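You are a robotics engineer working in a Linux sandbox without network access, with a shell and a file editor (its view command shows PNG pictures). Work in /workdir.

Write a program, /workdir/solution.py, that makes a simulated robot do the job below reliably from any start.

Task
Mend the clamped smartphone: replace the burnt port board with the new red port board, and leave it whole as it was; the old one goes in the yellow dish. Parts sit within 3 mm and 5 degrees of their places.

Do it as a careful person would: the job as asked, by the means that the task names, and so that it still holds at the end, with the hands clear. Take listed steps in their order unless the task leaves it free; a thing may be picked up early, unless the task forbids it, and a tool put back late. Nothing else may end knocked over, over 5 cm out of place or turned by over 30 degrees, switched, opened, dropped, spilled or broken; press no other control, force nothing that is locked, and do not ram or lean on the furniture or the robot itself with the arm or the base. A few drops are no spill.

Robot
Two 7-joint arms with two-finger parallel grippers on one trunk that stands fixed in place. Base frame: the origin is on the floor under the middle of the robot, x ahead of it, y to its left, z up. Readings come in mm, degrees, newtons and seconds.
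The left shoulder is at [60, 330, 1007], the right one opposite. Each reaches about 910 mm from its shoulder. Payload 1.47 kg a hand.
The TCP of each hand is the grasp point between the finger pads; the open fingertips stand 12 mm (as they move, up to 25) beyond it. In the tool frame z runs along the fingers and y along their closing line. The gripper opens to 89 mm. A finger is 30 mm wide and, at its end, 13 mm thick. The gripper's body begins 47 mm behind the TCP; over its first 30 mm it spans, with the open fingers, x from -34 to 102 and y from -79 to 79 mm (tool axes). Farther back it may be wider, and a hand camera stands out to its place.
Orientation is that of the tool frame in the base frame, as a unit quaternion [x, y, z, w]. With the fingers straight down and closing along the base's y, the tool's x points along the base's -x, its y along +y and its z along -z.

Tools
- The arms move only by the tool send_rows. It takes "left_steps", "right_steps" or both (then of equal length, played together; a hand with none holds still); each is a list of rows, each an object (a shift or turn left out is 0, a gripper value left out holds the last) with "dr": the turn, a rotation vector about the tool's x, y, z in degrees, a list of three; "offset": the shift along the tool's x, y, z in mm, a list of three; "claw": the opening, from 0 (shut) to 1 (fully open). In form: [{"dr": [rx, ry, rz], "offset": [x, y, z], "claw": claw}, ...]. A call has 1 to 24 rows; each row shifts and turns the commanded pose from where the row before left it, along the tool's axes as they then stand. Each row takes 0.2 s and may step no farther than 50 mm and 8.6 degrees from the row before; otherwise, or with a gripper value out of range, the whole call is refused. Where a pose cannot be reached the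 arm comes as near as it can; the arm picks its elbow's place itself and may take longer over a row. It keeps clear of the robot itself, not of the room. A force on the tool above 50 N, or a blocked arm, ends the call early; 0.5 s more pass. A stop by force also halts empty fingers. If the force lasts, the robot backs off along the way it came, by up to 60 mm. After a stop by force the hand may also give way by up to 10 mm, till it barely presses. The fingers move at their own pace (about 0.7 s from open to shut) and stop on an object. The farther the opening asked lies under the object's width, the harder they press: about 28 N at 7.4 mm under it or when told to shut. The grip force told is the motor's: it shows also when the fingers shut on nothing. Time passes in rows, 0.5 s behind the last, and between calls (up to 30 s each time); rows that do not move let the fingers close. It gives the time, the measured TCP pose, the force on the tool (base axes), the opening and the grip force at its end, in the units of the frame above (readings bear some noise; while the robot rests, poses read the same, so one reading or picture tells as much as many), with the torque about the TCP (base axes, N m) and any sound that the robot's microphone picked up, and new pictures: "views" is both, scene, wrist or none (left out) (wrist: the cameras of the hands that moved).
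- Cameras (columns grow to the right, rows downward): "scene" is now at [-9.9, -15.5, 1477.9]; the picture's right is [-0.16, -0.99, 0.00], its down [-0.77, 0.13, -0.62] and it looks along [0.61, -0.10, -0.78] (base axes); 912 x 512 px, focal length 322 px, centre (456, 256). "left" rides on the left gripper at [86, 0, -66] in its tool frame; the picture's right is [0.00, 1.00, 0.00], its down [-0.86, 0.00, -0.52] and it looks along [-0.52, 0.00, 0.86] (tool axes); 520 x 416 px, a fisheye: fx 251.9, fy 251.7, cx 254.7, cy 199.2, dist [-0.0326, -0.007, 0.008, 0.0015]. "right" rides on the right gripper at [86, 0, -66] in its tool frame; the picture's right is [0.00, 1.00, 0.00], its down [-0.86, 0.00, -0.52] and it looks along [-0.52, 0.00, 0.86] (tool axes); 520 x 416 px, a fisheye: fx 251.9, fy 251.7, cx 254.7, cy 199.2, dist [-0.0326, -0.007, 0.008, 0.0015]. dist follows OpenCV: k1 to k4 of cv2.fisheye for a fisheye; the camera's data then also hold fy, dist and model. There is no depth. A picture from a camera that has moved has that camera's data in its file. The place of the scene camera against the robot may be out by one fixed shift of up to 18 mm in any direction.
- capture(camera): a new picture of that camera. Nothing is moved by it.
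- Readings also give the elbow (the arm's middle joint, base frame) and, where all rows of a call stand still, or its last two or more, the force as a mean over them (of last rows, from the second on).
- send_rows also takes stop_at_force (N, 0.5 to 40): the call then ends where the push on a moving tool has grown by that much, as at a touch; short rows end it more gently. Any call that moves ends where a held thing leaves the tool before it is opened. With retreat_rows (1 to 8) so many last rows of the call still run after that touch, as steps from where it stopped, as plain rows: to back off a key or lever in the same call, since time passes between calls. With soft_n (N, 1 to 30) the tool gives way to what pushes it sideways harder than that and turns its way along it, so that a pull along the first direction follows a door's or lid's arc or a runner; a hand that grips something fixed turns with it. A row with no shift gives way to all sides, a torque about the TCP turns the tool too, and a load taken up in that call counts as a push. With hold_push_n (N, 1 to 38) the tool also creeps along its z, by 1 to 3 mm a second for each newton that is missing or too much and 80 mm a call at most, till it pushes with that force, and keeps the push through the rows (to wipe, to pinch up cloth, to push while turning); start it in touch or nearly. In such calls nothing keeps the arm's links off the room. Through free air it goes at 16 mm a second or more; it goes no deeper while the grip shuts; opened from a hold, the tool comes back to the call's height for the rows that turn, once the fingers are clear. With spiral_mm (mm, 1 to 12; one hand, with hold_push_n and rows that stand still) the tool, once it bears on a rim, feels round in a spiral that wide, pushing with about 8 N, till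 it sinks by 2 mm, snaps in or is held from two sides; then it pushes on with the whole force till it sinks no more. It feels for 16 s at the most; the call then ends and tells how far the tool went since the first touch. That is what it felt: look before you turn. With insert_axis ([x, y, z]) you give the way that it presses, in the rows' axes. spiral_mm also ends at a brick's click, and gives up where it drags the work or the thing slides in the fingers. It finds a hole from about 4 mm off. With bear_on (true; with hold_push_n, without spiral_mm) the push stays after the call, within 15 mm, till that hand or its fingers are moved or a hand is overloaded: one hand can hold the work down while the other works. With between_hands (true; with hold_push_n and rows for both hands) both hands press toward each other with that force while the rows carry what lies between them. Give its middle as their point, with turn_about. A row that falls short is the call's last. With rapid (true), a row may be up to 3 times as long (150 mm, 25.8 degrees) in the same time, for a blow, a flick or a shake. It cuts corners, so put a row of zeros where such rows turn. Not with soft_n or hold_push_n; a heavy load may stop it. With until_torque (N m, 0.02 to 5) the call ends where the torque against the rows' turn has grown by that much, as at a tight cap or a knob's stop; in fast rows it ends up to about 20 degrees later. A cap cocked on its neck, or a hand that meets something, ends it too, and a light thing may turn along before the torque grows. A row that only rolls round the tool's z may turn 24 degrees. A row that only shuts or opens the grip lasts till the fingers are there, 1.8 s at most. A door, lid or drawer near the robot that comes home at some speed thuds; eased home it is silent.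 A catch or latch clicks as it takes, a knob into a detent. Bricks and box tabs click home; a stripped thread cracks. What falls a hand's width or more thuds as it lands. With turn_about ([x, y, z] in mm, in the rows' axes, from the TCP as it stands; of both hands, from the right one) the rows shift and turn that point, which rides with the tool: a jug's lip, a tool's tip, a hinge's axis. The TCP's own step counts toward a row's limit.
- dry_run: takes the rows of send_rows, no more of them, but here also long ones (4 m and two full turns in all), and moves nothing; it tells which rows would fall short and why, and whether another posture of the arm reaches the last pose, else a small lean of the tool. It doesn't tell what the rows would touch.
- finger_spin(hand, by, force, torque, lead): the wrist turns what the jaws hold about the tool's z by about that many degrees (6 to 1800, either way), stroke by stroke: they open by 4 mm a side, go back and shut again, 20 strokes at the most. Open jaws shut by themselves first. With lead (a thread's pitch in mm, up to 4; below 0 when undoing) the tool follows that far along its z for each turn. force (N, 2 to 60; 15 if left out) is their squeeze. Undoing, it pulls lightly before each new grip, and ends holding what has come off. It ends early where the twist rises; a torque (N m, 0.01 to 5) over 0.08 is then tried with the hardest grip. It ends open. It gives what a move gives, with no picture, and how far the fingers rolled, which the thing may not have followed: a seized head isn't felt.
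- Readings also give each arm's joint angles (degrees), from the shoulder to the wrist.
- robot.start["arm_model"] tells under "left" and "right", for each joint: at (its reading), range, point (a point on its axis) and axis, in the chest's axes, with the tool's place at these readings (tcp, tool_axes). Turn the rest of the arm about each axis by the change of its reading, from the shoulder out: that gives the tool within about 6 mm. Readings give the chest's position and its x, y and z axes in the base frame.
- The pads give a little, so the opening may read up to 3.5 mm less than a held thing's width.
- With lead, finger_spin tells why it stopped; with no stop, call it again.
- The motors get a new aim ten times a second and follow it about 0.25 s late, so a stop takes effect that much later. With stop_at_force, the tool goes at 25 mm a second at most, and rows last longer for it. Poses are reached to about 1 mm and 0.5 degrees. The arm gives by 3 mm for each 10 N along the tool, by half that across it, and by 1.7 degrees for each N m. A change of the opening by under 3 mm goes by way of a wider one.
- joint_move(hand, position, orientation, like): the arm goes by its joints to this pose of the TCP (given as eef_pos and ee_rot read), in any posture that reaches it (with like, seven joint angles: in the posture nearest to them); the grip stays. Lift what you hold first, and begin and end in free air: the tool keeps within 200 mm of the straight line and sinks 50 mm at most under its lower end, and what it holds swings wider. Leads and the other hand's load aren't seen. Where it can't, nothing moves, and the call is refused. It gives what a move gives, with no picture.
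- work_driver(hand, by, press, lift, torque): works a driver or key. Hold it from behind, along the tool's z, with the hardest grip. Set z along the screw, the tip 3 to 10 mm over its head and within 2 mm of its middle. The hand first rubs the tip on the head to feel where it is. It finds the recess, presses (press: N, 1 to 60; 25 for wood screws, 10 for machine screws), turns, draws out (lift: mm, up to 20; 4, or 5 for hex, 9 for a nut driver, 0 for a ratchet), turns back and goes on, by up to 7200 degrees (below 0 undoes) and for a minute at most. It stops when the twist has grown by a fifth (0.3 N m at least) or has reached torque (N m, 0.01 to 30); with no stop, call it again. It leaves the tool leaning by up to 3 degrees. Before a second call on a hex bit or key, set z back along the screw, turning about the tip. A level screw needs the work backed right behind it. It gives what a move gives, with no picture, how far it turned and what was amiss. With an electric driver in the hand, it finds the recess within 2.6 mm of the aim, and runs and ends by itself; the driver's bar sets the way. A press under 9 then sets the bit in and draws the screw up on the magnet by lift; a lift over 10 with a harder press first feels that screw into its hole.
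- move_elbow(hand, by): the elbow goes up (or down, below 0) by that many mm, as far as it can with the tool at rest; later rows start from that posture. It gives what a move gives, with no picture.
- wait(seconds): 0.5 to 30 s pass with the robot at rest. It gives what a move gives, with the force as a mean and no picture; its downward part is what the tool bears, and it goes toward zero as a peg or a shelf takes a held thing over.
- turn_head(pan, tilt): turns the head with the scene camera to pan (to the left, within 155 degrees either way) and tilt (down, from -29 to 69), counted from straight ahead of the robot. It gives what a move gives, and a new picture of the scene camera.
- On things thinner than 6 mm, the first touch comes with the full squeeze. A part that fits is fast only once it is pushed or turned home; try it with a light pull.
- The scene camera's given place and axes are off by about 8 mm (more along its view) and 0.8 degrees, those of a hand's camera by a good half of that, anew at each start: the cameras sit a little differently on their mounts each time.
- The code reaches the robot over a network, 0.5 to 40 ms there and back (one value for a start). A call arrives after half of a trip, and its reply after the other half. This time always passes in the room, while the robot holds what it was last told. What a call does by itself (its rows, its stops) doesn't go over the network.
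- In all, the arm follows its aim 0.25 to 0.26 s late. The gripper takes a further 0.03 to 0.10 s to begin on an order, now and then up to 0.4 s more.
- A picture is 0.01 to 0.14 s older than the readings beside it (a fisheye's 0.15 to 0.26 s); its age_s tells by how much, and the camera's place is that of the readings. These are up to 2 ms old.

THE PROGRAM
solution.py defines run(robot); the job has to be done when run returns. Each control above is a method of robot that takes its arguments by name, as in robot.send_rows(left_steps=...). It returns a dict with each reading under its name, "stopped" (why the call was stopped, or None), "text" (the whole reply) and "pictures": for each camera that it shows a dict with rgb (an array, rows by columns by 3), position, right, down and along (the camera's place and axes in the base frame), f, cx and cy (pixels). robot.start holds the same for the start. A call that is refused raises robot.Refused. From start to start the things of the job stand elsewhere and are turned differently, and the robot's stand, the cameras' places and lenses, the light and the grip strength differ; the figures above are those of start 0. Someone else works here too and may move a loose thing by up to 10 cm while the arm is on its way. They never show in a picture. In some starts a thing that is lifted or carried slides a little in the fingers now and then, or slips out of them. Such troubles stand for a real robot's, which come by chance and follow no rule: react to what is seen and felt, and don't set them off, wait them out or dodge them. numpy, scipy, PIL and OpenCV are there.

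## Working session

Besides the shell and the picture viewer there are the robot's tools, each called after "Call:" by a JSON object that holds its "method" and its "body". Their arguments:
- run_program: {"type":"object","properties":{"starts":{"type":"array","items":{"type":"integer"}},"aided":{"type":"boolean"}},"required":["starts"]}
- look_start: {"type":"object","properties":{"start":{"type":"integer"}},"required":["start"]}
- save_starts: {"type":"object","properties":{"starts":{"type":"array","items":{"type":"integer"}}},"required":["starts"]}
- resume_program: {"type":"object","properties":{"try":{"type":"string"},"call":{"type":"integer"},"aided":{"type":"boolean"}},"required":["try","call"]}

Start 0 reads:
time_s: 0.0
left_eef_pos: [439.4, 145.1, 1068.1]
left_ee_rot: [0.0, 1.0, 0.0, 0.0]
left_ft_force: [0.2, 0.0, -0.4]
left_wrist_torque: [-0.02, -0.01, -0.02]
left_grip_width: 88.9
left_grasp_force: 0.1
left_joint angles: [94.2, -23.2, -56.3, 111.4, -19.3, 82.4, -137.2]
left_elbow: [106.7, 415.1, 1287.7]
right_eef_pos: [373.2, -118.8, 1103.9]
right_ee_rot: [0.0, 1.0, 0.0, 0.0]
right_ft_force: [-0.6, -0.6, -0.2]
right_wrist_torque: [0.02, 0.0, -0.02]
right_grip_width: 89.0
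right_grasp_force: 0.1
right_joint angles: [56.0, -20.2, -17.6, 113.6, -6.1, 85.7, -140.1]
right_elbow: [44.2, -385.7, 1296.9]
chest position: [0.0, -0.0, 1007.1]
chest axes: [[1.0, 0.0004, 0.0], [-0.0004, 1.0, 0.0], [0.0, 0.0, 1.0]]
head pan, tilt: [-9.5, 51.5]
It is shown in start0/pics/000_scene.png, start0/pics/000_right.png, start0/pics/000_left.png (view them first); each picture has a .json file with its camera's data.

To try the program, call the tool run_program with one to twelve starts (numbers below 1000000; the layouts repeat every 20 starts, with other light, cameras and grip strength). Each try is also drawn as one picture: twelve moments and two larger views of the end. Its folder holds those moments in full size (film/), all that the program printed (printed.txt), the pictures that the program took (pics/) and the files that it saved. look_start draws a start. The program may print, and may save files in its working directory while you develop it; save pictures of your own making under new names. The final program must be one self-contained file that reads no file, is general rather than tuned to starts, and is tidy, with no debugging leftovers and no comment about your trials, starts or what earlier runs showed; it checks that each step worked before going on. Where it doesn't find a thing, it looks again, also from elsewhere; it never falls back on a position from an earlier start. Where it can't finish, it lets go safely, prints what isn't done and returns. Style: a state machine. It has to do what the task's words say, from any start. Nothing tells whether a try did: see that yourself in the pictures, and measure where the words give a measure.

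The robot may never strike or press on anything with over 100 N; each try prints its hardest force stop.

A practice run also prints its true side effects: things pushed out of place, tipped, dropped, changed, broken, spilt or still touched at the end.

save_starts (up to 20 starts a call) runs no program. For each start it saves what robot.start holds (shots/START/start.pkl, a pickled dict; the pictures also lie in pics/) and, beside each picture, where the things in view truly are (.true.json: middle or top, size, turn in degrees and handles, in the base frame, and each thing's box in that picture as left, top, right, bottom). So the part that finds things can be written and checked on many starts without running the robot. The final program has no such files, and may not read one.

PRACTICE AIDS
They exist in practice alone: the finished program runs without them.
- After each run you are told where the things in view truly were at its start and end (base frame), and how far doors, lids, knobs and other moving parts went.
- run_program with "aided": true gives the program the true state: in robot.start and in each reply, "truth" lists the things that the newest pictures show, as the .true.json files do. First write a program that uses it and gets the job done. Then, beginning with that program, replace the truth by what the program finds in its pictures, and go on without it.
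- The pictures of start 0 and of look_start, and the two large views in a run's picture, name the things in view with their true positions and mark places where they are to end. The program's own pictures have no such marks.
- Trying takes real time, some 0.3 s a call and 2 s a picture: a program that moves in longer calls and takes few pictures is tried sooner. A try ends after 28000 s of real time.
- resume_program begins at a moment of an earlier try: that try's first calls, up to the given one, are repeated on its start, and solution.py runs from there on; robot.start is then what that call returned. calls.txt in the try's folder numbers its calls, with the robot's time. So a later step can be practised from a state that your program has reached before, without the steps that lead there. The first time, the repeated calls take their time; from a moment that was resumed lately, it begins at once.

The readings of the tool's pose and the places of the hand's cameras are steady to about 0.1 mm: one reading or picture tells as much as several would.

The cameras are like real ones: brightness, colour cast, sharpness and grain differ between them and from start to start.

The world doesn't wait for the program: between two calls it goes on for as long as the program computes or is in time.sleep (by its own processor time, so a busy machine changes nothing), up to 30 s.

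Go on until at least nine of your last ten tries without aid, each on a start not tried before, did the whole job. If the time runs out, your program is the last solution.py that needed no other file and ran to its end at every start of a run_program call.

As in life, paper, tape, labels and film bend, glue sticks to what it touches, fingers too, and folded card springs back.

```bash
cd /workdir; ls -laR . | head -50; cat start0/pics/*.json; nproc; free -g; python3 -c "import cv2, numpy, scipy; print(cv2.__version__, numpy.__version__, scipy.__version__)"
```

```text
.:
total 16
drwxr-xr-x  4 agent agent 4096 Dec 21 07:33 .
drwxr-xr-x 22 root  root  4096 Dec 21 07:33 ..
drwxr-xr-x  2 agent agent 4096 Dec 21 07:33 pics
drwxr-xr-x  3 agent agent 4096 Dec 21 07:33 start0

./pics:
total 8
drwxr-xr-x 2 agent agent 4096 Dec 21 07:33 .
drwxr-xr-x 4 agent agent 4096 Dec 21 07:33 ..

./start0:
total 12
drwxr-xr-x 3 agent agent 4096 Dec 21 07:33 .
drwxr-xr-x 4 agent agent 4096 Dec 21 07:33 ..
drwxr-xr-x 2 agent agent 4096 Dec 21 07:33 pics

./start0/pics:
total 1152
drwxr-xr-x 2 agent agent   4096 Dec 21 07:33 .
drwxr-xr-x 3 agent agent   4096 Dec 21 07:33 ..
-rw-r--r-- 1 agent agent    267 Jan  1  1970 000_left.json
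-rw-r--r-- 1 agent agent 287243 Jan  1  1970 000_left.png
-rw-r--r-- 1 agent agent    264 Jan  1  1970 000_right.json
-rw-r--r-- 1 agent agent 277953 Jan  1  1970 000_right.png
-rw-r--r-- 1 agent agent    196 Jan  1  1970 000_scene.json
-rw-r--r-- 1 agent agent 587455 Jan  1  1970 000_scene.png
{"position": [353.4, 145.6, 1134.0], "right": [-0.0003, 1.0, 0.001], "down": [0.8551, -0.0004, 0.5185], "along": [0.5185, 0.001, -0.8551], "f": 251.9, "cx": 254.7, "cy": 199.2, "fy": 251.7, "dist": [-0.0326, -0.007, 0.008, 0.0015], "model": "fisheye", "age_s": 0.193}{"position": [287.5, -118.3, 1170.7], "right": [-0.0001, 1.0, 0.0001], "down": [0.8549, 0.0, 0.5187], "along": [0.5187, 0.0001, -0.8549], "f": 251.9, "cx": 254.7, "cy": 199.2, "fy": 251.7, "dist": [-0.0326, -0.007, 0.008, 0.0015], "model": "fisheye", "age_s": 0.2}{"position": [-9.9, -15.5, 1477.9], "right": [-0.1647, -0.9863, 0.0], "down": [-0.7714, 0.1288, -0.6232], "along": [0.6147, -0.1026, -0.7821], "f": 321.5, "cx": 456.0, "cy": 256.0, "age_s": 0.033}2
               total        used        free      shared  buff/cache   available
Mem:               3           0           3           0           0           3
Swap:              0           0           0
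4.12.0 2.3.5 1.16.1
```

View /workdir/start0/pics/000_scene.png

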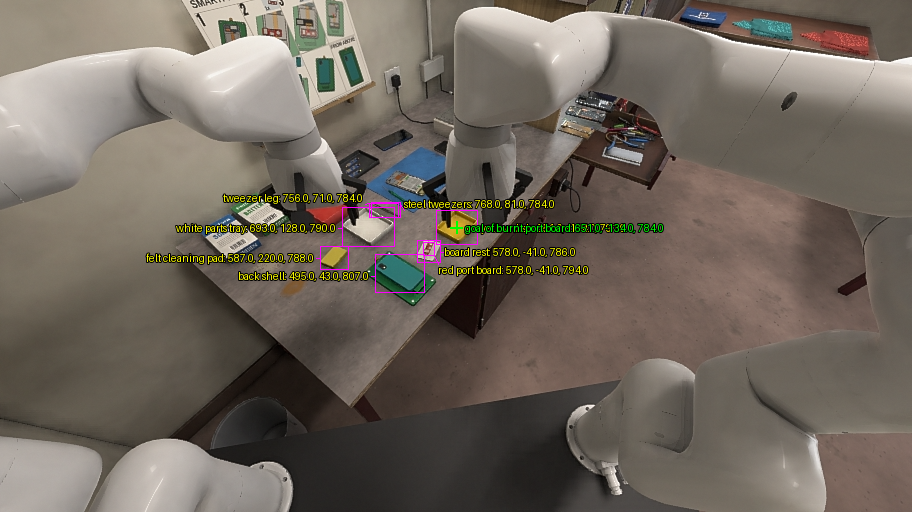

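View /workdir/start0/pics/000_right.png

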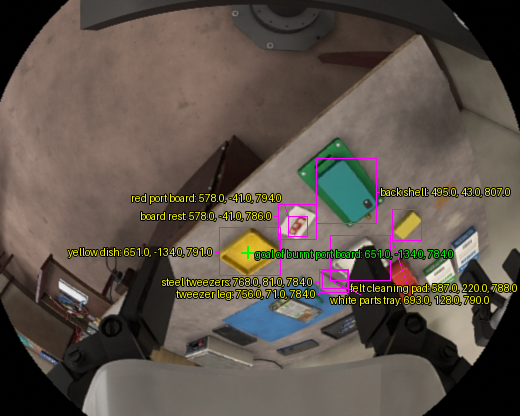

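View /workdir/start0/pics/000_left.png

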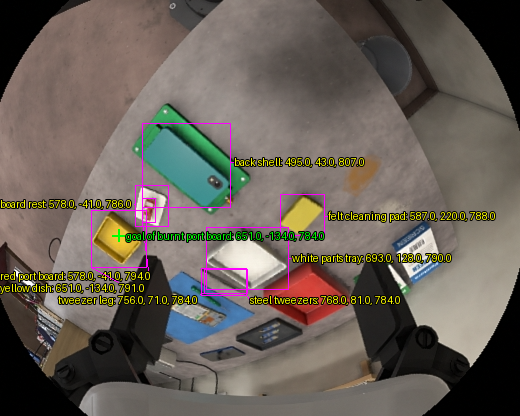

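Call:
{"method": "save_starts", "body": {"starts": [0,1,2,3,4,5,6,7,8,9,10,11,12,13,14,15,16,17,18,19]}}

```text
shots/0: start.pkl, pics/000_scene.true.json, pics/000_right.true.json, pics/000_left.true.json
shots/1: start.pkl, pics/000_scene.true.json, pics/000_right.true.json, pics/000_left.true.json
shots/2: start.pkl, pics/000_scene.true.json, pics/000_right.true.json, pics/000_left.true.json
shots/3: start.pkl, pics/000_scene.true.json, pics/000_right.true.json, pics/000_left.true.json
shots/4: start.pkl, pics/000_scene.true.json, pics/000_right.true.json, pics/000_left.true.json
shots/5: start.pkl, pics/000_scene.true.json, pics/000_right.true.json, pics/000_left.true.json
shots/6: start.pkl, pics/000_scene.true.json, pics/000_right.true.json, pics/000_left.true.json
shots/7: start.pkl, pics/000_scene.true.json, pics/000_right.true.json, pics/000_left.true.json
shots/8: start.pkl, pics/000_scene.true.json, pics/000_right.true.json, pics/000_left.true.json
shots/9: start.pkl, pics/000_scene.true.json, pics/000_right.true.json, pics/000_left.true.json
shots/10: start.pkl, pics/000_scene.true.json, pics/000_right.true.json, pics/000_left.true.json
shots/11: start.pkl, pics/000_scene.true.json, pics/000_right.true.json, pics/000_left.true.json
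shots/12: start.pkl, pics/000_scene.true.json, pics/000_right.true.json, pics/000_left.true.json
shots/13: start.pkl, pics/000_scene.true.json, pics/000_right.true.json, pics/000_left.true.json
shots/14: start.pkl, pics/000_scene.true.json, pics/000_right.true.json, pics/000_left.true.json
shots/15: start.pkl, pics/000_scene.true.json, pics/000_right.true.json, pics/000_left.true.json
shots/16: start.pkl, pics/000_scene.true.json, pics/000_right.true.json, pics/000_left.true.json
shots/17: start.pkl, pics/000_scene.true.json, pics/000_right.true.json, pics/000_left.true.json
shots/18: start.pkl, pics/000_scene.true.json, pics/000_right.true.json, pics/000_left.true.json
shots/19: start.pkl, pics/000_scene.true.json, pics/000_right.true.json, pics/000_left.true.json
```

```bash
cd /workdir; ls shots/0 shots/0/pics; cat shots/0/pics/000_scene.true.json; echo; python3 -c "
import pickle
d=pickle.load(open('shots/0/start.pkl','rb'))
for k,v in d.items():
    if k=='pictures':
        for c,p in v.items(): print(c,{a:(b if a!='rgb' else b.shape) for a,b in p.items()})
    else: print(k,repr(v))
"
```

```text
shots/0:
pics
start.pkl

shots/0/pics:
000_left.json
000_left.png
000_left.true.json
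000_right.json
000_right.png
000_right.true.json
000_scene.json
000_scene.png
000_scene.true.json
{"time_s": 0.0, "things": [{"name": "red port board", "centre": [578.0, -41.0, 794.0], "size": [46.0, 17.0, 4.0], "yaw": -26.0, "tilt": 0, "foot_top_z": [792.0, 796.0], "box": [423, 242, 434, 255]}, {"name": "back shell", "centre": [495.0, 43.0, 807.0], "size": [60.0, 126.0, 9.0], "yaw": -45.0, "tilt": 0, "foot_top_z": [803.0, 811.0], "box": [375, 254, 424, 292]}, {"name": "yellow dish", "top": [651.0, -134.0, 784.0], "size": [90.0, 74.0], "yaw": -45.0}, {"name": "felt cleaning pad", "centre": [587.0, 220.0, 788.0], "corners": [[624.0, 220.0, 789.0], [572.0, 254.0, 787.0], [549.0, 219.0, 787.0], [601.0, 185.0, 787.0]], "top_z": 796.0, "box": [320, 246, 348, 269]}, {"name": "board rest", "centre": [578.0, -41.0, 786.0], "size": [70.0, 50.0, 12.0], "yaw": -26.0, "tilt": 0, "foot_top_z": [780.0, 792.0], "box": [417, 240, 440, 262]}, {"name": "white parts tray", "centre": [693.0, 128.0, 790.0], "size": [100.0, 120.0, 20.0], "yaw": -45.0, "tilt": 0, "foot_top_z": [780.0, 800.0], "box": [342, 207, 394, 246]}, {"name": "yellow dish", "centre": [651.0, -134.0, 791.0], "size": [100.0, 85.0, 22.0], "yaw": -45.0, "tilt": 0, "foot_top_z": [780.0, 802.0], "box": [436, 210, 477, 244]}, {"name": "steel tweezers", "centre": [768.0, 81.0, 784.0], "size": [124.0, 5.0, 9.0], "yaw": 50.0, "tilt": 0, "foot_top_z": [780.0, 789.0], "box": [371, 202, 400, 217]}, {"name": "tweezer leg", "centre": [756.0, 71.0, 784.0], "moves": "turns", "axis": [0.0, 0.0, -1.0], "pivot": [735.0, 43.0, 784.0], "now": -0.0, "shut_open": [0.0, 4.0], "box": [369, 203, 398, 217]}]}
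stopped None
text 'time_s: 0.0\nleft_eef_pos: [439.4, 145.1, 1068.1]\nleft_ee_rot: [0.0, 1.0, 0.0, 0.0]\nleft_ft_force: [0.2, 0.0, -0.4]\nleft_wrist_torque: [-0.02, -0.01, -0.02]\nleft_grip_width: 88.9\nleft_grasp_force: 0.1\nleft_joint angles: [94.2, -23.2, -56.3, 111.4, -19.3, 82.4, -137.2]\nleft_elbow: [106.7, 415.1, 1287.7]\nright_eef_pos: [373.2, -118.8, 1103.9]\nright_ee_rot: [0.0, 1.0, 0.0, 0.0]\nright_ft_force: [-0.6, -0.6, -0.2]\nright_wrist_torque: [0.02, 0.0, -0.02]\nright_grip_width: 89.0\nright_grasp_force: 0.1\nright_joint angles: [56.0, -20.2, -17.6, 113.6, -6.1, 85.7, -140.1]\nright_elbow: [44.2, -385.7, 1296.9]\nchest position: [0.0, -0.0, 1007.1]\nchest axes: [[1.0, 0.0004, 0.0], [-0.0004, 1.0, 0.0], [0.0, 0.0, 1.0]]\nhead pan, tilt: [-9.5, 51.5]'
time_s 0.0
left_eef_pos [439.4, 145.1, 1068.1]
left_ee_rot [0.0, 1.0, 0.0, 0.0]
left_ft_force [0.2, 0.0, -0.4]
left_wrist_torque [-0.02, -0.01, -0.02]
left_grip_width 88.9
left_grasp_force 0.1
left_joint angles [94.2, -23.2, -56.3, 111.4, -19.3, 82.4, -137.2]
left_elbow [106.7, 415.1, 1287.7]
right_eef_pos [373.2, -118.8, 1103.9]
right_ee_rot [0.0, 1.0, 0.0, 0.0]
right_ft_force [-0.6, -0.6, -0.2]
right_wrist_torque [0.02, 0.0, -0.02]
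right_grip_width 89.0
right_grasp_force 0.1
right_joint angles [56.0, -20.2, -17.6, 113.6, -6.1, 85.7, -140.1]
right_elbow [44.2, -385.7, 1296.9]
chest position [0.0, -0.0, 1007.1]
chest axes [[1.0, 0.0004, 0.0], [-0.0004, 1.0, 0.0], [0.0, 0.0, 1.0]]
head pan, tilt [-9.5, 51.5]
scene {'position': array([  -9.9,  -15.5, 1477.9]), 'right': array([-0.1647, -0.9863,  0.    ]), 'down': array([-0.7714,  0.1288, -0.6232]), 'along': array([ 0.6147, -0.1026, -0.7821]), 'f': 321.5, 'cx': 456.0, 'cy': 256.0, 'age_s': 0.033, 'rgb': (512, 912, 3)}
right {'position': array([ 287.5, -118.3, 1170.7]), 'right': array([-1.e-04,  1.e+00,  1.e-04]), 'down': array([0.8549, 0.    , 0.5187]), 'along': array([ 5.187e-01,  1.000e-04, -8.549e-01]), 'f': 251.9, 'cx': 254.7, 'cy': 199.2, 'fy': 251.7, 'dist': array([-0.0326, -0.007 ,  0.008 ,  0.0015]), 'model': 'fisheye', 'age_s': 0.2, 'rgb': (416, 520, 3)}
left {'position': array([ 353.4,  145.6, 1134. ]), 'right': array([-3.e-04,  1.e+00,  1.e-03]), 'down': array([ 8.551e-01, -4.000e-04,  5.185e-01]), 'along': array([ 0.5185,  0.001 , -0.8551]), 'f': 251.9, 'cx': 254.7, 'cy': 199.2, 'fy': 251.7, 'dist': array([-0.0326, -0.007 ,  0.008 ,  0.0015]), 'model': 'fisheye', 'age_s': 0.193, 'rgb': (416, 520, 3)}
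arm_model {'left': {'at': [94.16, -23.17, -56.3, 111.44, -19.29, 82.36, -137.19], 'range': [[-175.0, 175.0], [-116.0, 118.0], [-175.0, 175.0], [-3.0, 181.0], [-175.0, 175.0], [-95.0, 178.0], [-175.0, 175.0]], 'point': [[60.0, 330.0, 0.0], [60.0, 330.0, 0.0], [68.4, 445.0, 269.4], [110.0, 415.1, 280.8], [383.6, 196.7, 307.8], [383.6, 196.7, 307.8], [439.4, 145.1, 210.8]], 'axis': [[0.0, 0.0, -1.0], [0.9974, -0.0726, 0.0], [-0.0285, -0.3923, -0.9194], [0.6089, 0.7226, -0.3273], [-0.7274, 0.6732, 0.1329], [0.6792, 0.7339, 0.0001], [-0.0002, 0.0, 1.0]], 'slides': [False, False, False, False, False, False, False], 'tcp': [439.5, 145.1, 61.0], 'tool_axes': [[-1.0, -0.0004, -0.0002], [-0.0004, 1.0, 0.0], [0.0002, 0.0, -1.0]]}, 'right': {'at': [56.02, -20.2, -17.61, 113.6, -6.05, 85.75, -140.13], 'range': [[-175.0, 175.0], [-116.0, 118.0], [-175.0, 175.0], [-3.0, 181.0], [-175.0, 175.0], [-95.0, 178.0], [-175.0, 175.0]], 'point': [[60.0, -330.0, 0.0], [60.0, -330.0, 0.0], [3.4, -413.9, 275.0], [42.9, -383.8, 292.3], [314.6, -167.4, 343.8], [314.6, -167.4, 343.8], [372.9, -118.8, 246.8]], 'axis': [[0.0, 0.0, 1.0], [-0.8292, 0.5589, 0.0], [-0.193, -0.2864, 0.9385], [-0.6317, 0.7682, 0.1045], [0.7653, 0.6394, -0.074], [-0.6412, 0.7674, -0.0007], [0.0005, -0.0004, -1.0]], 'slides': [False, False, False, False, False, False, False], 'tcp': [373.0, -118.8, 97.0], 'tool_axes': [[-1.0, -0.0002, -0.0005], [-0.0002, 1.0, -0.0004], [0.0005, -0.0004, -1.0]]}}
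```

```bash
cd /workdir; python3 -c "
from PIL import Image
import numpy as np
for k in range(4):
    W=Image.new('RGB',(912*2,512*3))
    for j in range(5):
        i=k*5+j
        W.paste(Image.open(f'shots/{i}/pics/000_scene.png'),((j%2)*912,(j//2)*512))
    W.save(f'pics/ov{k}.png')
"; which gcc g++ clang; pip list 2>/dev/null
```

```text
which: no gcc in (/usr/local/sbin:/usr/local/bin:/usr/sbin:/usr/bin:/sbin:/bin)
which: no g++ in (/usr/local/sbin:/usr/local/bin:/usr/sbin:/usr/bin:/sbin:/bin)
which: no clang in (/usr/local/sbin:/usr/local/bin:/usr/sbin:/usr/bin:/sbin:/bin)
```

View /workdir/pics/ov0.png

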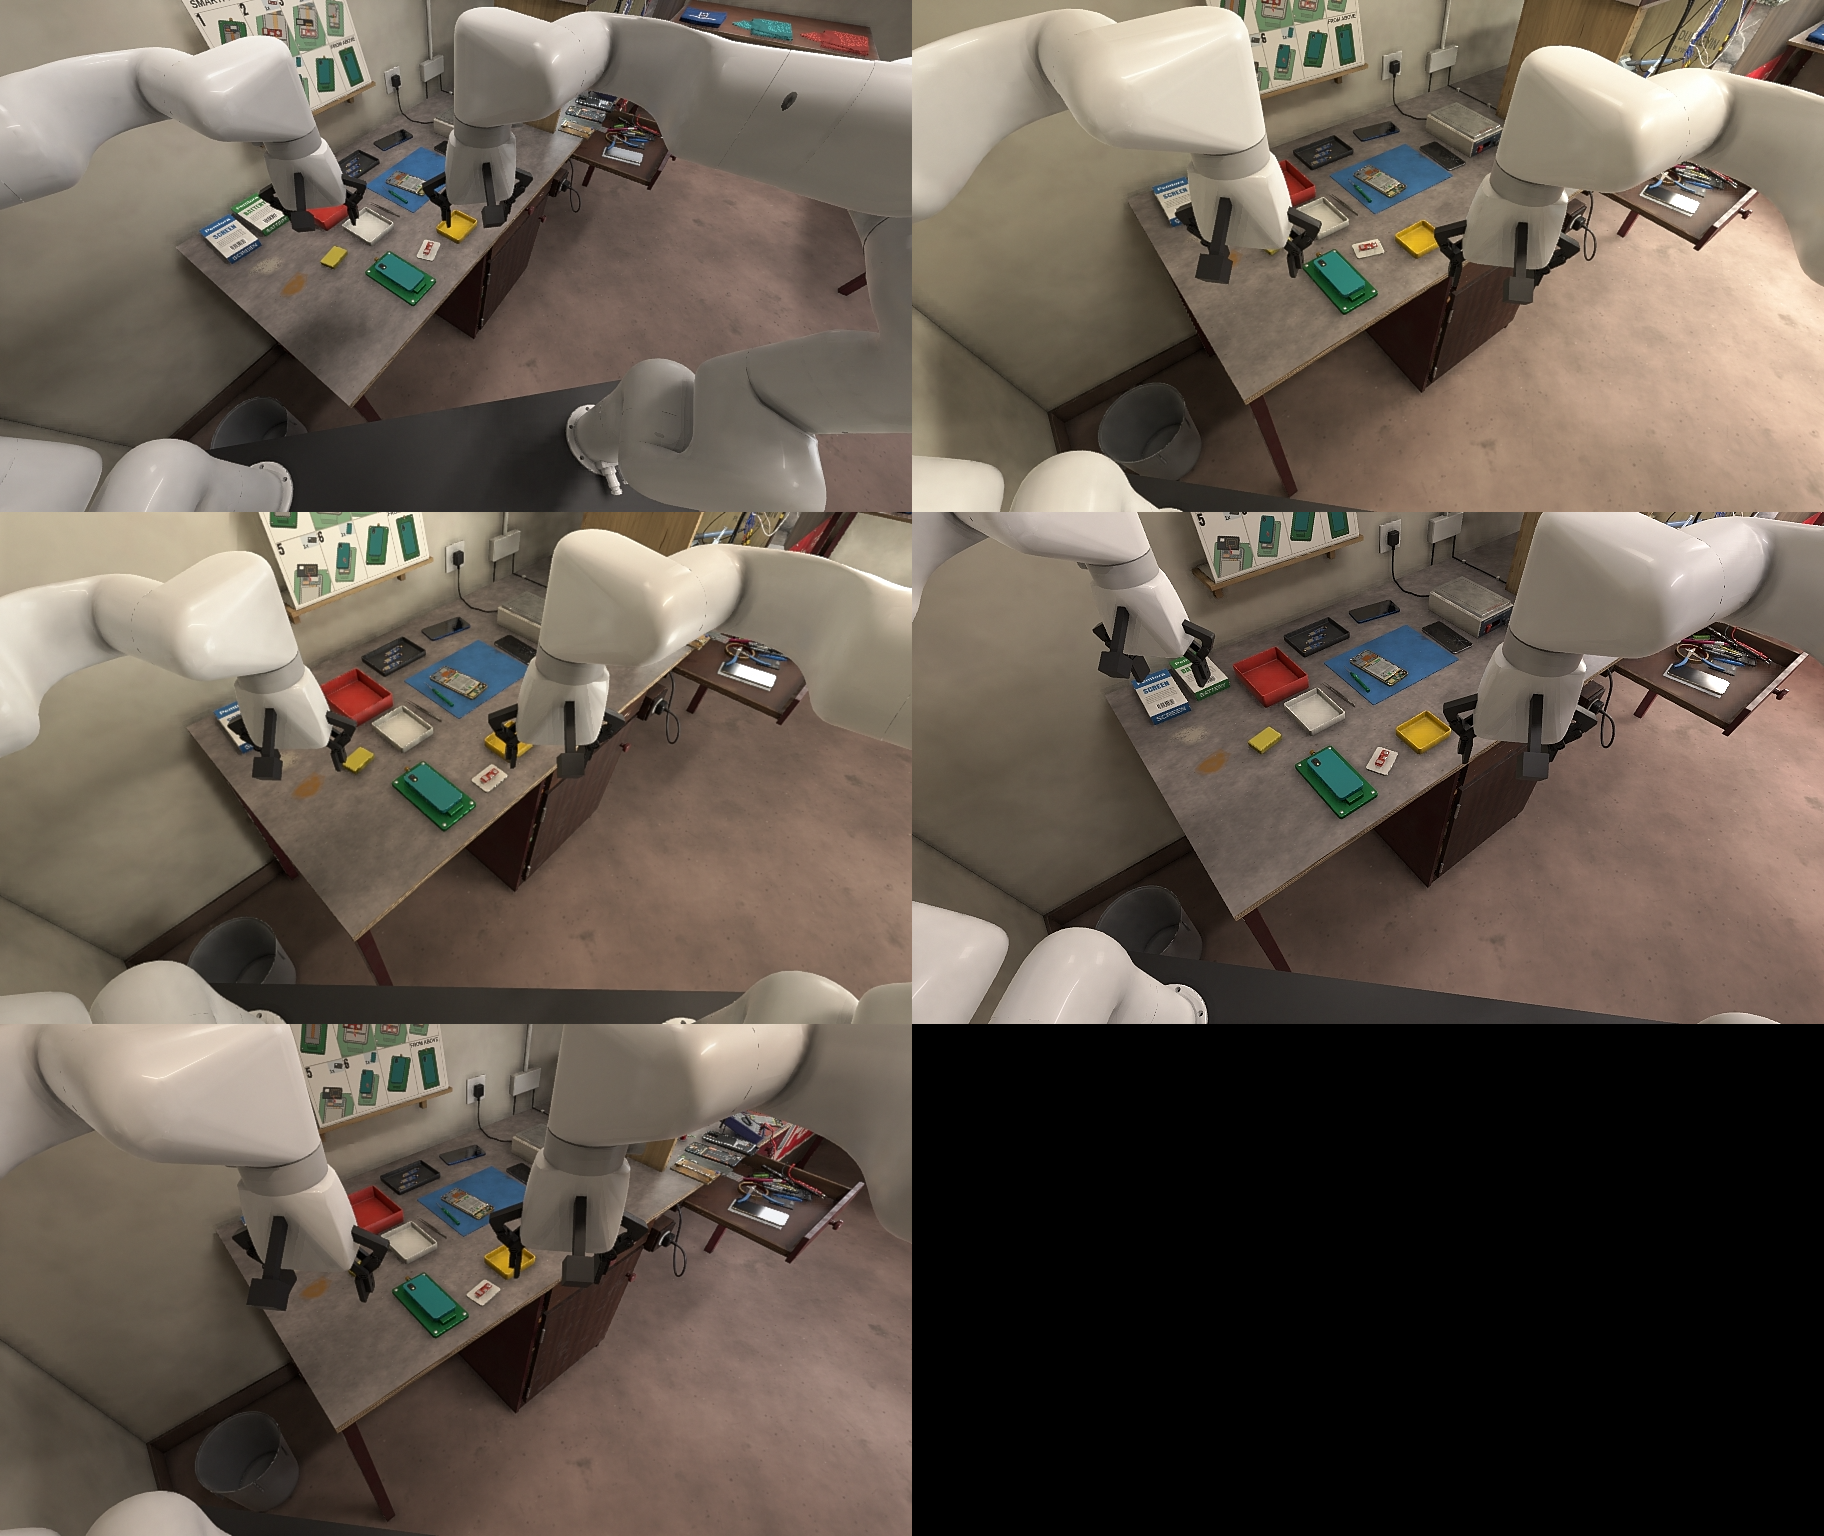

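```bash
cd /workdir; python3 -c "
import json,pickle
for i in range(20):
    d=pickle.load(open(f'shots/{i}/start.pkl','rb'))
    T={}
    for c in ['scene','left','right']:
        for t in json.load(open(f'shots/{i}/pics/000_{c}.true.json'))['things']:
            if 'centre' in t: T[t['name']]=t
    print(i,d['left_eef_pos'],d['right_eef_pos'],d['head pan, tilt'],d['chest position'])
    print('    ','; '.join(f\"{n} {[int(x) for x in t['centre']]} {t.get('yaw')} {t.get('size') if i<3 or 'shell' in n or 'board' in n else ''}\" for n,t in sorted(T.items()) if n!='tweezer leg'))
"
```

```text
0 [439.4, 145.1, 1068.1] [373.2, -118.8, 1103.9] [-9.5, 51.5] [0.0, -0.0, 1007.1]
     back shell [495, 43, 807] -45.0 [60.0, 126.0, 9.0]; board rest [578, -41, 786] -26.0 [70.0, 50.0, 12.0]; felt cleaning pad [587, 220, 788] None None; red port board [578, -41, 794] -26.0 [46.0, 17.0, 4.0]; steel tweezers [768, 81, 784] 50.0 [124.0, 5.0, 9.0]; white parts tray [693, 128, 790] -45.0 [100.0, 120.0, 20.0]; yellow dish [651, -134, 791] -45.0 [100.0, 85.0, 22.0]
1 [339.0, 195.9, 1118.5] [376.2, -108.5, 1093.8] [7.2, 46.2] [-0.1, 0.0, 1007.0]
     back shell [601, 149, 807] -45.0 [60.0, 126.0, 9.0]; red port board [711, 97, 794] -64.0 [46.0, 17.0, 4.0]
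2 [391.6, 246.4, 1044.7] [378.4, -101.3, 1070.8] [0.9, 49.2] [-0.0, -0.0, 1007.0]
     back shell [530, 78, 807] -45.0 [60.0, 126.0, 9.0]; board rest [578, -45, 786] -45.0 [70.0, 50.0, 12.0]; felt cleaning pad [622, 255, 788] None None; red port board [578, -45, 794] -45.0 [46.0, 17.0, 4.0]; white parts tray [728, 163, 790] -45.0 [100.0, 120.0, 20.0]; yellow dish [686, -99, 791] -45.0 [100.0, 85.0, 22.0]
3 [473.5, 369.2, 1084.7] [373.8, -116.9, 1077.6] [6.0, 49.0] [0.1, -0.0, 1007.0]
     back shell [530, 148, 807] -45.0 [60.0, 126.0, 9.0]; board rest [596, 56, 786] -17.0 [70.0, 50.0, 12.0]; felt cleaning pad [622, 325, 788] None ; red port board [596, 56, 794] -17.0 [46.0, 17.0, 4.0]; white parts tray [728, 233, 790] -45.0 ; yellow dish [686, -28, 791] -45.0 
4 [329.9, 211.2, 1125.8] [386.2, -64.5, 1127.9] [6.2, 45.8] [-0.0, 0.1, 1007.1]
     back shell [601, 149, 807] -45.0 [60.0, 126.0, 9.0]; board rest [648, 29, 786] -36.0 [70.0, 50.0, 12.0]; red port board [648, 29, 794] -36.0 [46.0, 17.0, 4.0]
5 [409.2, 216.7, 1107.8] [376.0, -110.1, 1120.1] [-4.4, 50.9] [0.1, 0.1, 1007.0]
     back shell [495, 43, 807] -45.0 [60.0, 126.0, 9.0]; board rest [580, -6, 786] -27.0 [70.0, 50.0, 12.0]; felt cleaning pad [587, 220, 788] None ; red port board [580, -6, 794] -27.0 [46.0, 17.0, 4.0]; white parts tray [693, 128, 790] -45.0 ; yellow dish [651, -134, 791] -45.0 
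6 [411.7, 211.3, 1049.2] [364.1, -144.1, 1117.1] [0.4, 50.8] [-0.0, -0.1, 1007.0]
     back shell [495, 42, 807] -45.0 [60.0, 126.0, 9.0]; board rest [533, -53, 786] -23.0 [70.0, 50.0, 12.0]; felt cleaning pad [587, 219, 788] None ; red port board [533, -53, 794] -23.0 [46.0, 17.0, 4.0]; white parts tray [693, 127, 790] -45.0 ; yellow dish [651, -134, 791] -45.0 
7 [456.8, 277.2, 1102.4] [446.3, -122.6, 1030.9] [-0.5, 50.5] [-0.0, -0.2, 1007.0]
     back shell [495, 113, 807] -45.0 [60.0, 126.0, 9.0]; board rest [552, 43, 786] -28.0 [70.0, 50.0, 12.0]; felt cleaning pad [587, 290, 788] None ; red port board [552, 43, 794] -28.0 [46.0, 17.0, 4.0]; white parts tray [693, 198, 790] -45.0 ; yellow dish [651, -63, 791] -45.0 
8 [448.0, 291.5, 1090.6] [380.7, -92.6, 1061.8] [-2.9, 51.0] [-0.1, 0.1, 1006.9]
     back shell [495, 113, 807] -45.0 [60.0, 126.0, 9.0]; board rest [564, 18, 786] -55.0 [70.0, 50.0, 12.0]; felt cleaning pad [587, 290, 788] None ; red port board [564, 18, 794] -55.0 [46.0, 17.0, 4.0]; white parts tray [693, 198, 790] -45.0 ; yellow dish [651, -64, 791] -45.0 
9 [418.8, 197.1, 1114.1] [370.2, -128.0, 1072.7] [3.4, 50.0] [-0.0, -0.0, 1007.0]
     back shell [530, 78, 807] -45.0 [60.0, 126.0, 9.0]; board rest [647, 14, 786] -23.0 [70.0, 50.0, 12.0]; felt cleaning pad [622, 255, 788] None ; red port board [647, 14, 794] -23.0 [46.0, 17.0, 4.0]; yellow dish [686, -99, 791] -45.0 
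10 [413.2, 208.6, 1115.4] [380.4, -93.2, 1114.7] [2.3, 50.1] [-0.1, -0.1, 1007.2]
     back shell [495, 113, 807] -45.0 [60.0, 126.0, 9.0]; board rest [550, 23, 786] -35.0 [70.0, 50.0, 12.0]; felt cleaning pad [587, 290, 788] None ; red port board [550, 23, 794] -35.0 [46.0, 17.0, 4.0]; white parts tray [693, 198, 790] -45.0 ; yellow dish [651, -63, 791] -45.0 
11 [397.2, 237.4, 1038.9] [383.5, -79.0, 1109.3] [-2.6, 47.9] [0.2, -0.2, 1007.0]
     back shell [566, 113, 807] -45.0 [60.0, 126.0, 9.0]; board rest [637, 58, 786] -17.0 [70.0, 50.0, 12.0]; felt cleaning pad [657, 290, 788] None ; red port board [637, 58, 794] -17.0 [46.0, 17.0, 4.0]; white parts tray [764, 198, 790] -45.0 
12 [426.3, 253.0, 1087.0] [422.6, -188.9, 1043.7] [4.7, 49.4] [-0.2, -0.1, 1006.9]
     back shell [530, 78, 807] -45.0 [60.0, 126.0, 9.0]; board rest [604, -25, 786] -47.0 [70.0, 50.0, 12.0]; felt cleaning pad [622, 255, 788] None ; red port board [604, -25, 794] -47.0 [46.0, 17.0, 4.0]; white parts tray [728, 163, 790] -45.0 ; yellow dish [686, -99, 791] -45.0 
13 [401.1, 231.0, 1079.5] [386.9, -60.8, 1050.0] [9.6, 48.9] [-0.2, 0.3, 1007.1]
     back shell [530, 149, 807] -45.0 [60.0, 126.0, 9.0]; board rest [626, 66, 786] -62.0 [70.0, 50.0, 12.0]; felt cleaning pad [622, 326, 788] None ; red port board [626, 66, 794] -62.0 [46.0, 17.0, 4.0]; white parts tray [728, 234, 790] -45.0 ; yellow dish [686, -28, 791] -45.0 
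14 [412.3, 210.5, 1047.7] [360.1, -154.1, 1087.9] [-1.2, 51.0] [0.1, 0.1, 1007.0]
     back shell [495, 42, 807] -45.0 [60.0, 126.0, 9.0]; board rest [548, -67, 786] -77.0 [70.0, 50.0, 12.0]; felt cleaning pad [587, 219, 788] None ; red port board [548, -67, 794] -77.0 [46.0, 17.0, 4.0]; white parts tray [693, 127, 790] -45.0 ; yellow dish [651, -134, 791] -45.0 
15 [403.8, 226.1, 1042.0] [453.9, -91.0, 1047.7] [9.4, 48.9] [0.0, -0.0, 1006.9]
     back shell [566, 113, 807] -45.0 [60.0, 126.0, 9.0]; board rest [646, 40, 786] -23.0 [70.0, 50.0, 12.0]; felt cleaning pad [658, 290, 788] None ; red port board [646, 40, 794] -23.0 [46.0, 17.0, 4.0]; white parts tray [764, 198, 790] -45.0 ; yellow dish [721, -64, 791] -45.0 
16 [380.4, 263.7, 1067.7] [385.9, -65.9, 1091.9] [8.8, 51.0] [-0.1, -0.1, 1006.9]
     back shell [495, 113, 807] -45.0 [60.0, 126.0, 9.0]; board rest [553, -10, 786] -40.0 [70.0, 50.0, 12.0]; felt cleaning pad [587, 290, 788] None ; red port board [553, -10, 794] -40.0 [46.0, 17.0, 4.0]; white parts tray [693, 198, 790] -45.0 ; yellow dish [651, -63, 791] -45.0 
17 [415.1, 204.5, 1080.2] [360.0, -153.9, 1108.6] [9.4, 54.6] [0.0, -0.1, 1007.0]
     back shell [460, 78, 807] -45.0 [60.0, 126.0, 9.0]; board rest [511, -30, 786] -40.0 [70.0, 50.0, 12.0]; felt cleaning pad [552, 255, 788] None ; red port board [511, -30, 794] -40.0 [46.0, 17.0, 4.0]; steel tweezers [733, 116, 784] 50.0 ; white parts tray [658, 163, 790] -45.0 ; yellow dish [615, -99, 791] -45.0 
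18 [396.2, 239.1, 1060.8] [375.0, -112.9, 1076.5] [0.0, 38.8] [-0.0, 0.0, 1007.0]
     back shell [566, 113, 807] -45.0 [60.0, 126.0, 9.0]; board rest [640, 3, 786] -41.0 [70.0, 50.0, 12.0]; felt cleaning pad [657, 290, 788] None ; red port board [640, 3, 794] -41.0 [46.0, 17.0, 4.0]
19 [421.7, 190.7, 1079.1] [425.6, -181.5, 1069.6] [0.6, 52.2] [-0.1, -0.1, 1007.1]
     back shell [460, 78, 807] -45.0 [60.0, 126.0, 9.0]; board rest [508, -2, 786] -63.0 [70.0, 50.0, 12.0]; felt cleaning pad [551, 255, 788] None ; red port board [508, -2, 794] -63.0 [46.0, 17.0, 4.0]; steel tweezers [733, 116, 784] 50.0 ; white parts tray [658, 163, 790] -45.0 ; yellow dish [615, -99, 791] -45.0 
```

```bash
mkdir -p /workdir/dev && cd /workdir && cat > dev/lib0.py <<'EOF'
import numpy as np, cv2, pickle
from scipy.spatial.transform import Rotation as Rot

def down(yaw):
    """fingers down, tool x along heading yaw (deg)"""
    c,s=np.cos(np.radians(yaw)),np.sin(np.radians(yaw))
    return np.array([[c,s,0],[s,-c,0],[0,0,-1.0]])

class Arm:
    def __init__(s,robot,side):
        s.r=robot; s.side=side; s.take(robot.start); s.sync()
    def take(s,d):
        s.d=d
        s.p=np.array(d[s.side+'_eef_pos'],float); s.R=Rot.from_quat(d[s.side+'_ee_rot']).as_matrix()
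        s.f=np.array(d[s.side+'_ft_force']); s.w=d[s.side+'_grip_width']; s.q=d[s.side+'_joint angles']
        s.t=np.array(d[s.side+'_wrist_torque'])
    def sync(s):
        s.cp=s.p.copy(); s.cR=s.R.copy()
    def rows(s,p,R,step=40,astep=8,claw=None):
        p=np.array(p,float)
        rv=Rot.from_matrix(s.cR.T@R).as_rotvec()
        n=int(max(1,np.ceil(np.linalg.norm(p-s.cp)/step),np.ceil(np.degrees(np.linalg.norm(rv))/astep)))
        out=[]
        for i in range(n):
            Ri=s.cR@Rot.from_rotvec(rv*i/n).as_matrix()
            row={'offset':[float(x) for x in Ri.T@(p-s.cp)/n],'dr':[float(x) for x in np.degrees(rv)/n]}
            if claw is not None: row['claw']=claw
            out.append(row)
        return out
    def go(s,p,R=None,step=40,astep=8,claw=None,**kw):
        R=s.cR if R is None else R
        rows=s.rows(p,R,step,astep,claw)
        for i in range(0,len(rows),24):
            d=s.r.send_rows(**{s.side+'_steps':rows[i:i+24]},**kw)
            s.take(d)
            if d['stopped']:
                print('STOP',d['stopped']); s.sync(); return d
        s.cp=np.array(p,float); s.cR=R
        return d
    def state(s,tag=''):
        print(tag,s.side,'p',s.p,'err',np.round(s.p-s.cp,2),'rerr',np.round(np.degrees(Rot.from_matrix(s.cR.T@s.R).as_rotvec()),2),'f',s.f,'t',s.t,'w',s.w,'gf',s.d[s.side+'_grasp_force'],'q',s.q, 'time',s.d['time_s'])
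    def snap(s,name=None):
        d=s.r.capture(camera=s.side)
        pic=d['pictures'][s.side]
        if name: pickle.dump(d,open(name+'.pkl','wb'))
        return pic
CAMP=np.array([86,0,-66.])
def tool_for_camera(cpos,along,downv):
    a=np.array(along,float); a/=np.linalg.norm(a)
    dn=np.array(downv,float); dn-=a*(a@dn); dn/=np.linalg.norm(dn)
    r=np.cross(dn,a)
    C=np.array([r,dn,a]).T
    Ct=np.array([[0,1,0],[-0.855,0,-0.5186],[-0.5186,0,0.855]]).T
    R=Rot.from_matrix(C@Ct.T).as_matrix()
    return np.array(cpos)-R@CAMP,R
def truth(d):
    return {t['name']:t for t in d.get('truth',[]) if 'centre' in t}
EOF
cat > dev/e1.py <<'EOF'
def run(robot):
    L=Arm(robot,'left'); Rr=Arm(robot,'right')
    print(robot.start.get('truth'))
    Rr.go([300,-350,1100]); Rr.state()
    L.go([300,400,1100]); L.state()
    d=robot.turn_head(pan=16,tilt=18)
    print(d['text'])
    c=np.array([495,43,811.])
    # top views of the phone
    p,R=tool_for_camera(c+[0,0,200],[0,0,-1],[0.707,0.707,0])
    L.go([450,150,1050],down(225)); L.state()
    L.go(p,R); L.state(); L.snap('top200')
    p,R=tool_for_camera(c+[0,0,140],[0,0,-1],[0.707,0.707,0])
    L.go(p,R); L.state(); L.snap('top140')
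    L.go([500,200,1100],down(200))
    for tgt in ([820,190,1180],[880,230,1130]):
        p,R=tool_for_camera(tgt,[0.85,0.5,-0.1],[0,0,1])
        rows=L.rows(p,R)
        print(robot.dry_run(left_steps=rows[:24])['text'])
        L.go(p,R); L.state(); L.snap()
EOF
cat dev/lib0.py dev/e1.py > solution.py
```

```text
(no output)
```

Call:
{"method": "run_program", "body": {"starts": [0], "aided": true}}

```text
start 0: the program ran to its end; ended at 16 s after 15 calls; force stops 0; side effects: none; picture: runs/002_start0/film.png
truly, at the start (base frame, mm): red port board middle [578.0, -41.0, 794.0], turned -26.0 degrees; back shell middle [495.0, 43.0, 807.0], turned -45.0 degrees; yellow dish top [651.0, -134.0, 784.0], turned -45.0 degrees; felt cleaning pad middle [587.0, 220.0, 788.0]; board rest middle [578.0, -41.0, 786.0], turned -26.0 degrees; white parts tray middle [693.0, 128.0, 790.0], turned -45.0 degrees; yellow dish middle [651.0, -134.0, 791.0], turned -45.0 degrees; steel tweezers middle [768.0, 81.0, 784.0], turned 50.0 degrees; tweezer leg middle [756.0, 71.0, 784.0], turned to -0.0 degrees (shut 0.0, open 4.0)
truly, at the end (base frame, mm): red port board middle [578.0, -41.0, 794.0], turned -26.0 degrees; back shell middle [495.0, 43.0, 807.0], turned -45.0 degrees; yellow dish top [651.0, -134.0, 784.0], turned -45.0 degrees; smartphone leaflet middle [1056.0, 265.0, 1149.0], turned -45.0 degrees; red scrap tray middle [799.0, 262.0, 800.0], turned -45.0 degrees; new charging board middle [962.0, 184.0, 786.0], turned -49.0 degrees; new charging board middle [1000.0, 187.0, 786.0], turned -44.0 degrees; white parts tray middle [693.0, 128.0, 790.0], turned -45.0 degrees; spare part box middle [792.0, 453.0, 794.0],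 turned -44.0 degrees; black board tray middle [1004.0, 184.0, 789.0], turned -45.0 degrees; tweezer leg middle [756.0, 71.0, 784.0], turned to -0.0 degrees (shut 0.0, open 4.0); steel tweezers middle [768.0, 81.0, 784.0], turned 50.0 degrees; precision screwdriver middle [831.0, 47.0, 788.0], turned 39.0 degrees; new charging board middle [1038.0, 190.0, 786.0], turned -39.0 degrees; felt cleaning pad middle [587.0, 220.0, 788.0]; open phone middle [884.0, -7.0, 787.0], turned -37.0 degrees
truly, parts that move: tweezer leg turns from 0 (shut) to 4 (open) degrees: -0 at the start, -0 to -0 on the way, -0 at the end
3.0, 784.0], 'now': -0.0, 'shut_open': [0.0, 4.0]}]
 right p [ 300.3 -350.  1099.9] err [ 0.3  0.  -0.1] rerr [-0.11  0.    0.  ] f [ 0.2  0.4 -0.1] t [-0.02  0.    0.02] w 89.0 gf 0.0 q [43.6, -54.2, -25.4, 130.9, -20.6, 99.8, -155.6] time 2.1
 left p [ 297.9  399.8 1100.6] err [-2.1 -0.2  0.6] rerr [ 0.11 -0.23  0.  ] f [ 0.2 -0.8 -0.2] t [ 0.05 -0.03 -0.01] w 88.9 gf 0.1 q [62.3, -68.0, -33.8, 127.7, -34.0, 112.2, -146.1] time 4.3
time_s: 5.7
left_eef_pos: [298.2, 399.7, 1100.7]
left_ee_rot: [0.0, 1.0, 0.0, 0.0]
left_ft_force: [-0.3, -1.5, 0.2]
left_wrist_torque: [0.02, 0.02, -0.01]
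left_grip_width: 88.9
left_grasp_force: 0.0
left_joint angles: [62.4, -67.7, -33.9, 127.5, -33.9, 112.2, -146.1]
left_elbow: [-33.4, 569.5, 1157.1]
right_eef_pos: [300.2, -350.1, 1099.9]
right_ee_rot: [0.0, 1.0, 0.0, 0.0]
right_ft_force: [-0.4, 0.9, 0.1]
right_wrist_torque: [-0.01, -0.02, -0.01]
right_grip_width: 89.0
right_grasp_force: 0.1
right_joint angles: [43.6, -54.2, -25.4, 130.9, -20.7, 99.8, -155.6]
right_elbow: [-77.1, -491.5, 1217.7]
chest position: [0.0, -0.0, 1007.1]
chest axes: [[1.0, 0.0, 0.0], [0.0, 1.0, 0.0], [0.0, 0.0, 1.0]]
head pan, tilt: [16.1, 18.0]
 left p [ 449.2  151.5 1049.5] err [-0.8  1.5 -0.5] rerr [ 0.    0.   -0.18] f [1.1 0.1 1.2] t [-0.03  0.02 -0.03] w 88.9 gf 0.1 q [76.5, -15.0, -46.0, 113.8, -11.0, 76.9, -100.8] time 7.8
 left p [524.6  72.3 911. ] err [1.81 1.51 1.03] rerr [0.07 0.07 0.09] f [0.9 0.4 0.3] t [ 0.03 -0.04 -0.03] w 88.9 gf 0.2 q [53.5, 33.5, -46.8, 92.6, 48.0, 88.6, -139.9] time 9.3
 left p [522.8  72.8 850.9] err [0.01 2.01 0.93] rerr [0.14 0.12 0.22] f [ 0.1 -0.3 -0.5] t [-0.01 -0.05 -0.03] w 88.9 gf 0.0 q [53.0, 38.3, -45.1, 96.1, 51.7, 83.4, -144.5] time 10.3
left hand would fall short: row 9, 10, 11 (row 9: the arm is stretched; short by 41.0 mm and 5.0 degrees; no clear posture reaches the last pose from here)
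 left p [ 797.7  231.5 1176.9] err [-112.36  -11.47  -32.01] rerr [ 1.21 14.31  2.71] f [0.5 0.8 0.5] t [0.01 0.   0.02] w 88.9 gf 0.0 q [26.0, 53.1, -51.2, 23.6, 19.9, 78.3, -147.9] time 14.8
left hand would fall short: row 3 (row 3: the arm is stretched; short by 30.0 mm and 0.0 degrees; no clear posture reaches the last pose from here; it does with the tool turned by [-2.0, -13.0, -7.0] degrees about the base axes)
 left p [ 828.8  252.7 1132. ] err [-141.26  -30.27  -26.91] rerr [ 1.73 14.3   2.69] f [-0.4 -0.2  0. ] t [ 0.01 -0.04 -0.05] w 88.9 gf 0.0 q [21.9, 54.1, -37.4, 27.8, 9.0, 70.2, -146.5] time 16.0
```

```bash
cd /workdir; ls -R runs/002_start0 | head -60; cat runs/002_start0/calls.txt | cut -c1-200
```

```text
runs/002_start0:
calls.txt
film
film.png
pics
printed.txt
solution.py
top140.pkl
top200.pkl

runs/002_start0/film:
00_0s.png
01_0s.png
02_6s.png
03_6s.png
04_6s.png
05_6s.png
06_12s.png
07_12s.png
08_12s.png
09_12s.png
10_16s.png
11_16s.png

runs/002_start0/pics:
000_left.json
000_left.png
000_right.json
000_right.png
000_scene.json
000_scene.png
003_scene.json
003_scene.png
006_left.json
006_left.png
008_left.json
008_left.png
013_left.json
013_left.png
016_left.json
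016_left.png
1 2.1 s send_rows
2 4.3 s send_rows
3 5.7 s turn_head
4 7.8 s send_rows
5 9.3 s send_rows
6 9.3 s capture
7 10.3 s send_rows
8 10.3 s capture
9 12.4 s send_rows
10 12.4 s dry_run
11 14.8 s send_rows
12 14.8 s capture
13 14.9 s dry_run
14 16.0 s send_rows
15 16.0 s capture
```

View /workdir/runs/002_start0/film.png

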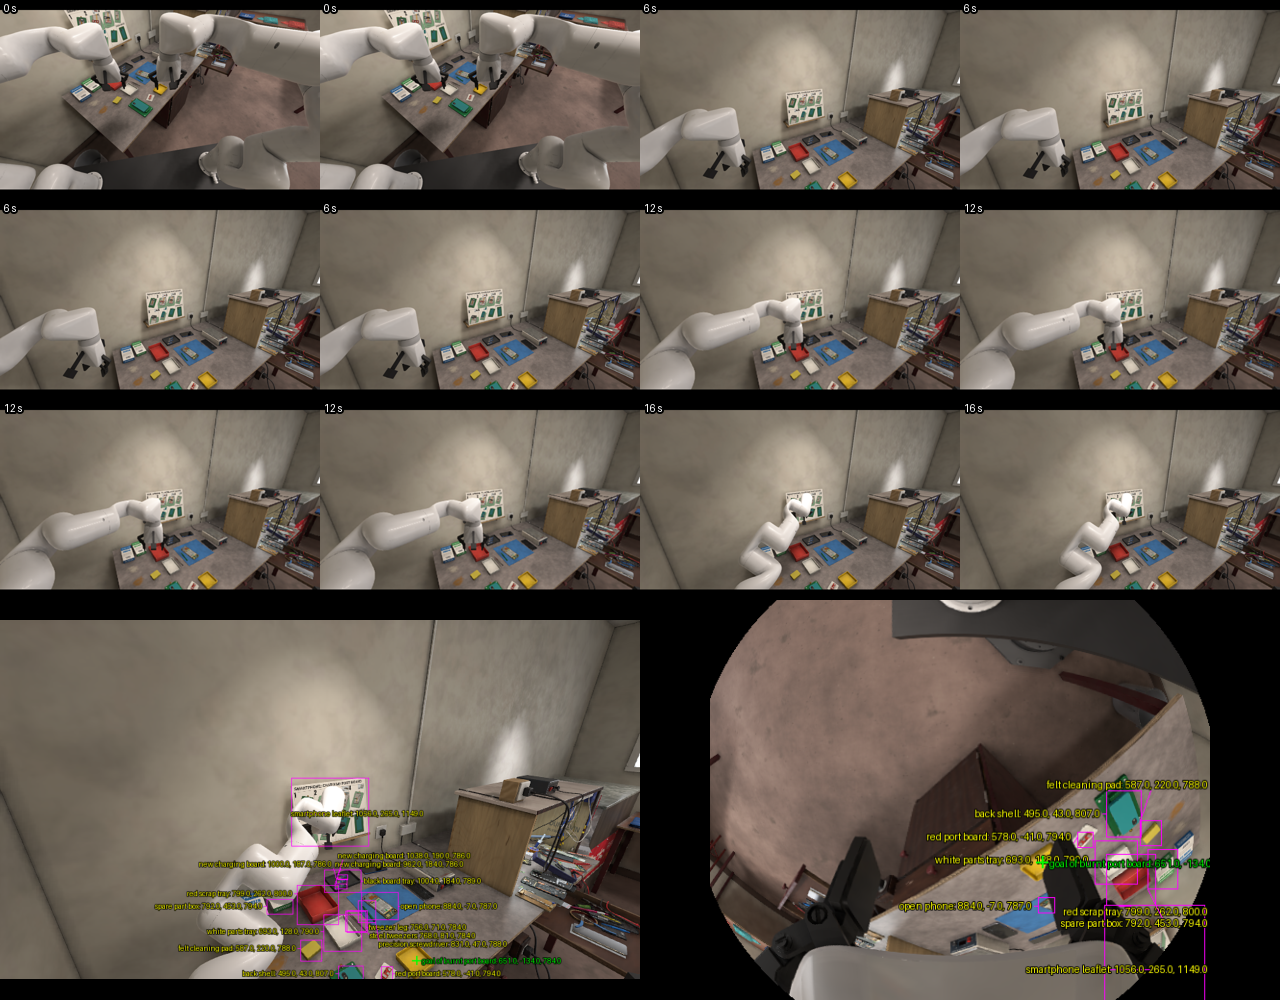

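```bash
cd /workdir; python3 -c "
from PIL import Image
d='runs/002_start0/pics/'
W=Image.new('RGB',(1560,1248))
W.paste(Image.open(d+'016_left.png').rotate(180).resize((1560,1248),Image.LANCZOS),(0,0))
W.save('pics/a.png')
W=Image.new('RGB',(2080,832))
W.paste(Image.open(d+'006_left.png').resize((1040,832),Image.LANCZOS),(0,0))
W.paste(Image.open(d+'008_left.png').resize((1040,832),Image.LANCZOS),(1040,0))
W.save('pics/b.png')
"
```

```text
(no output)
```

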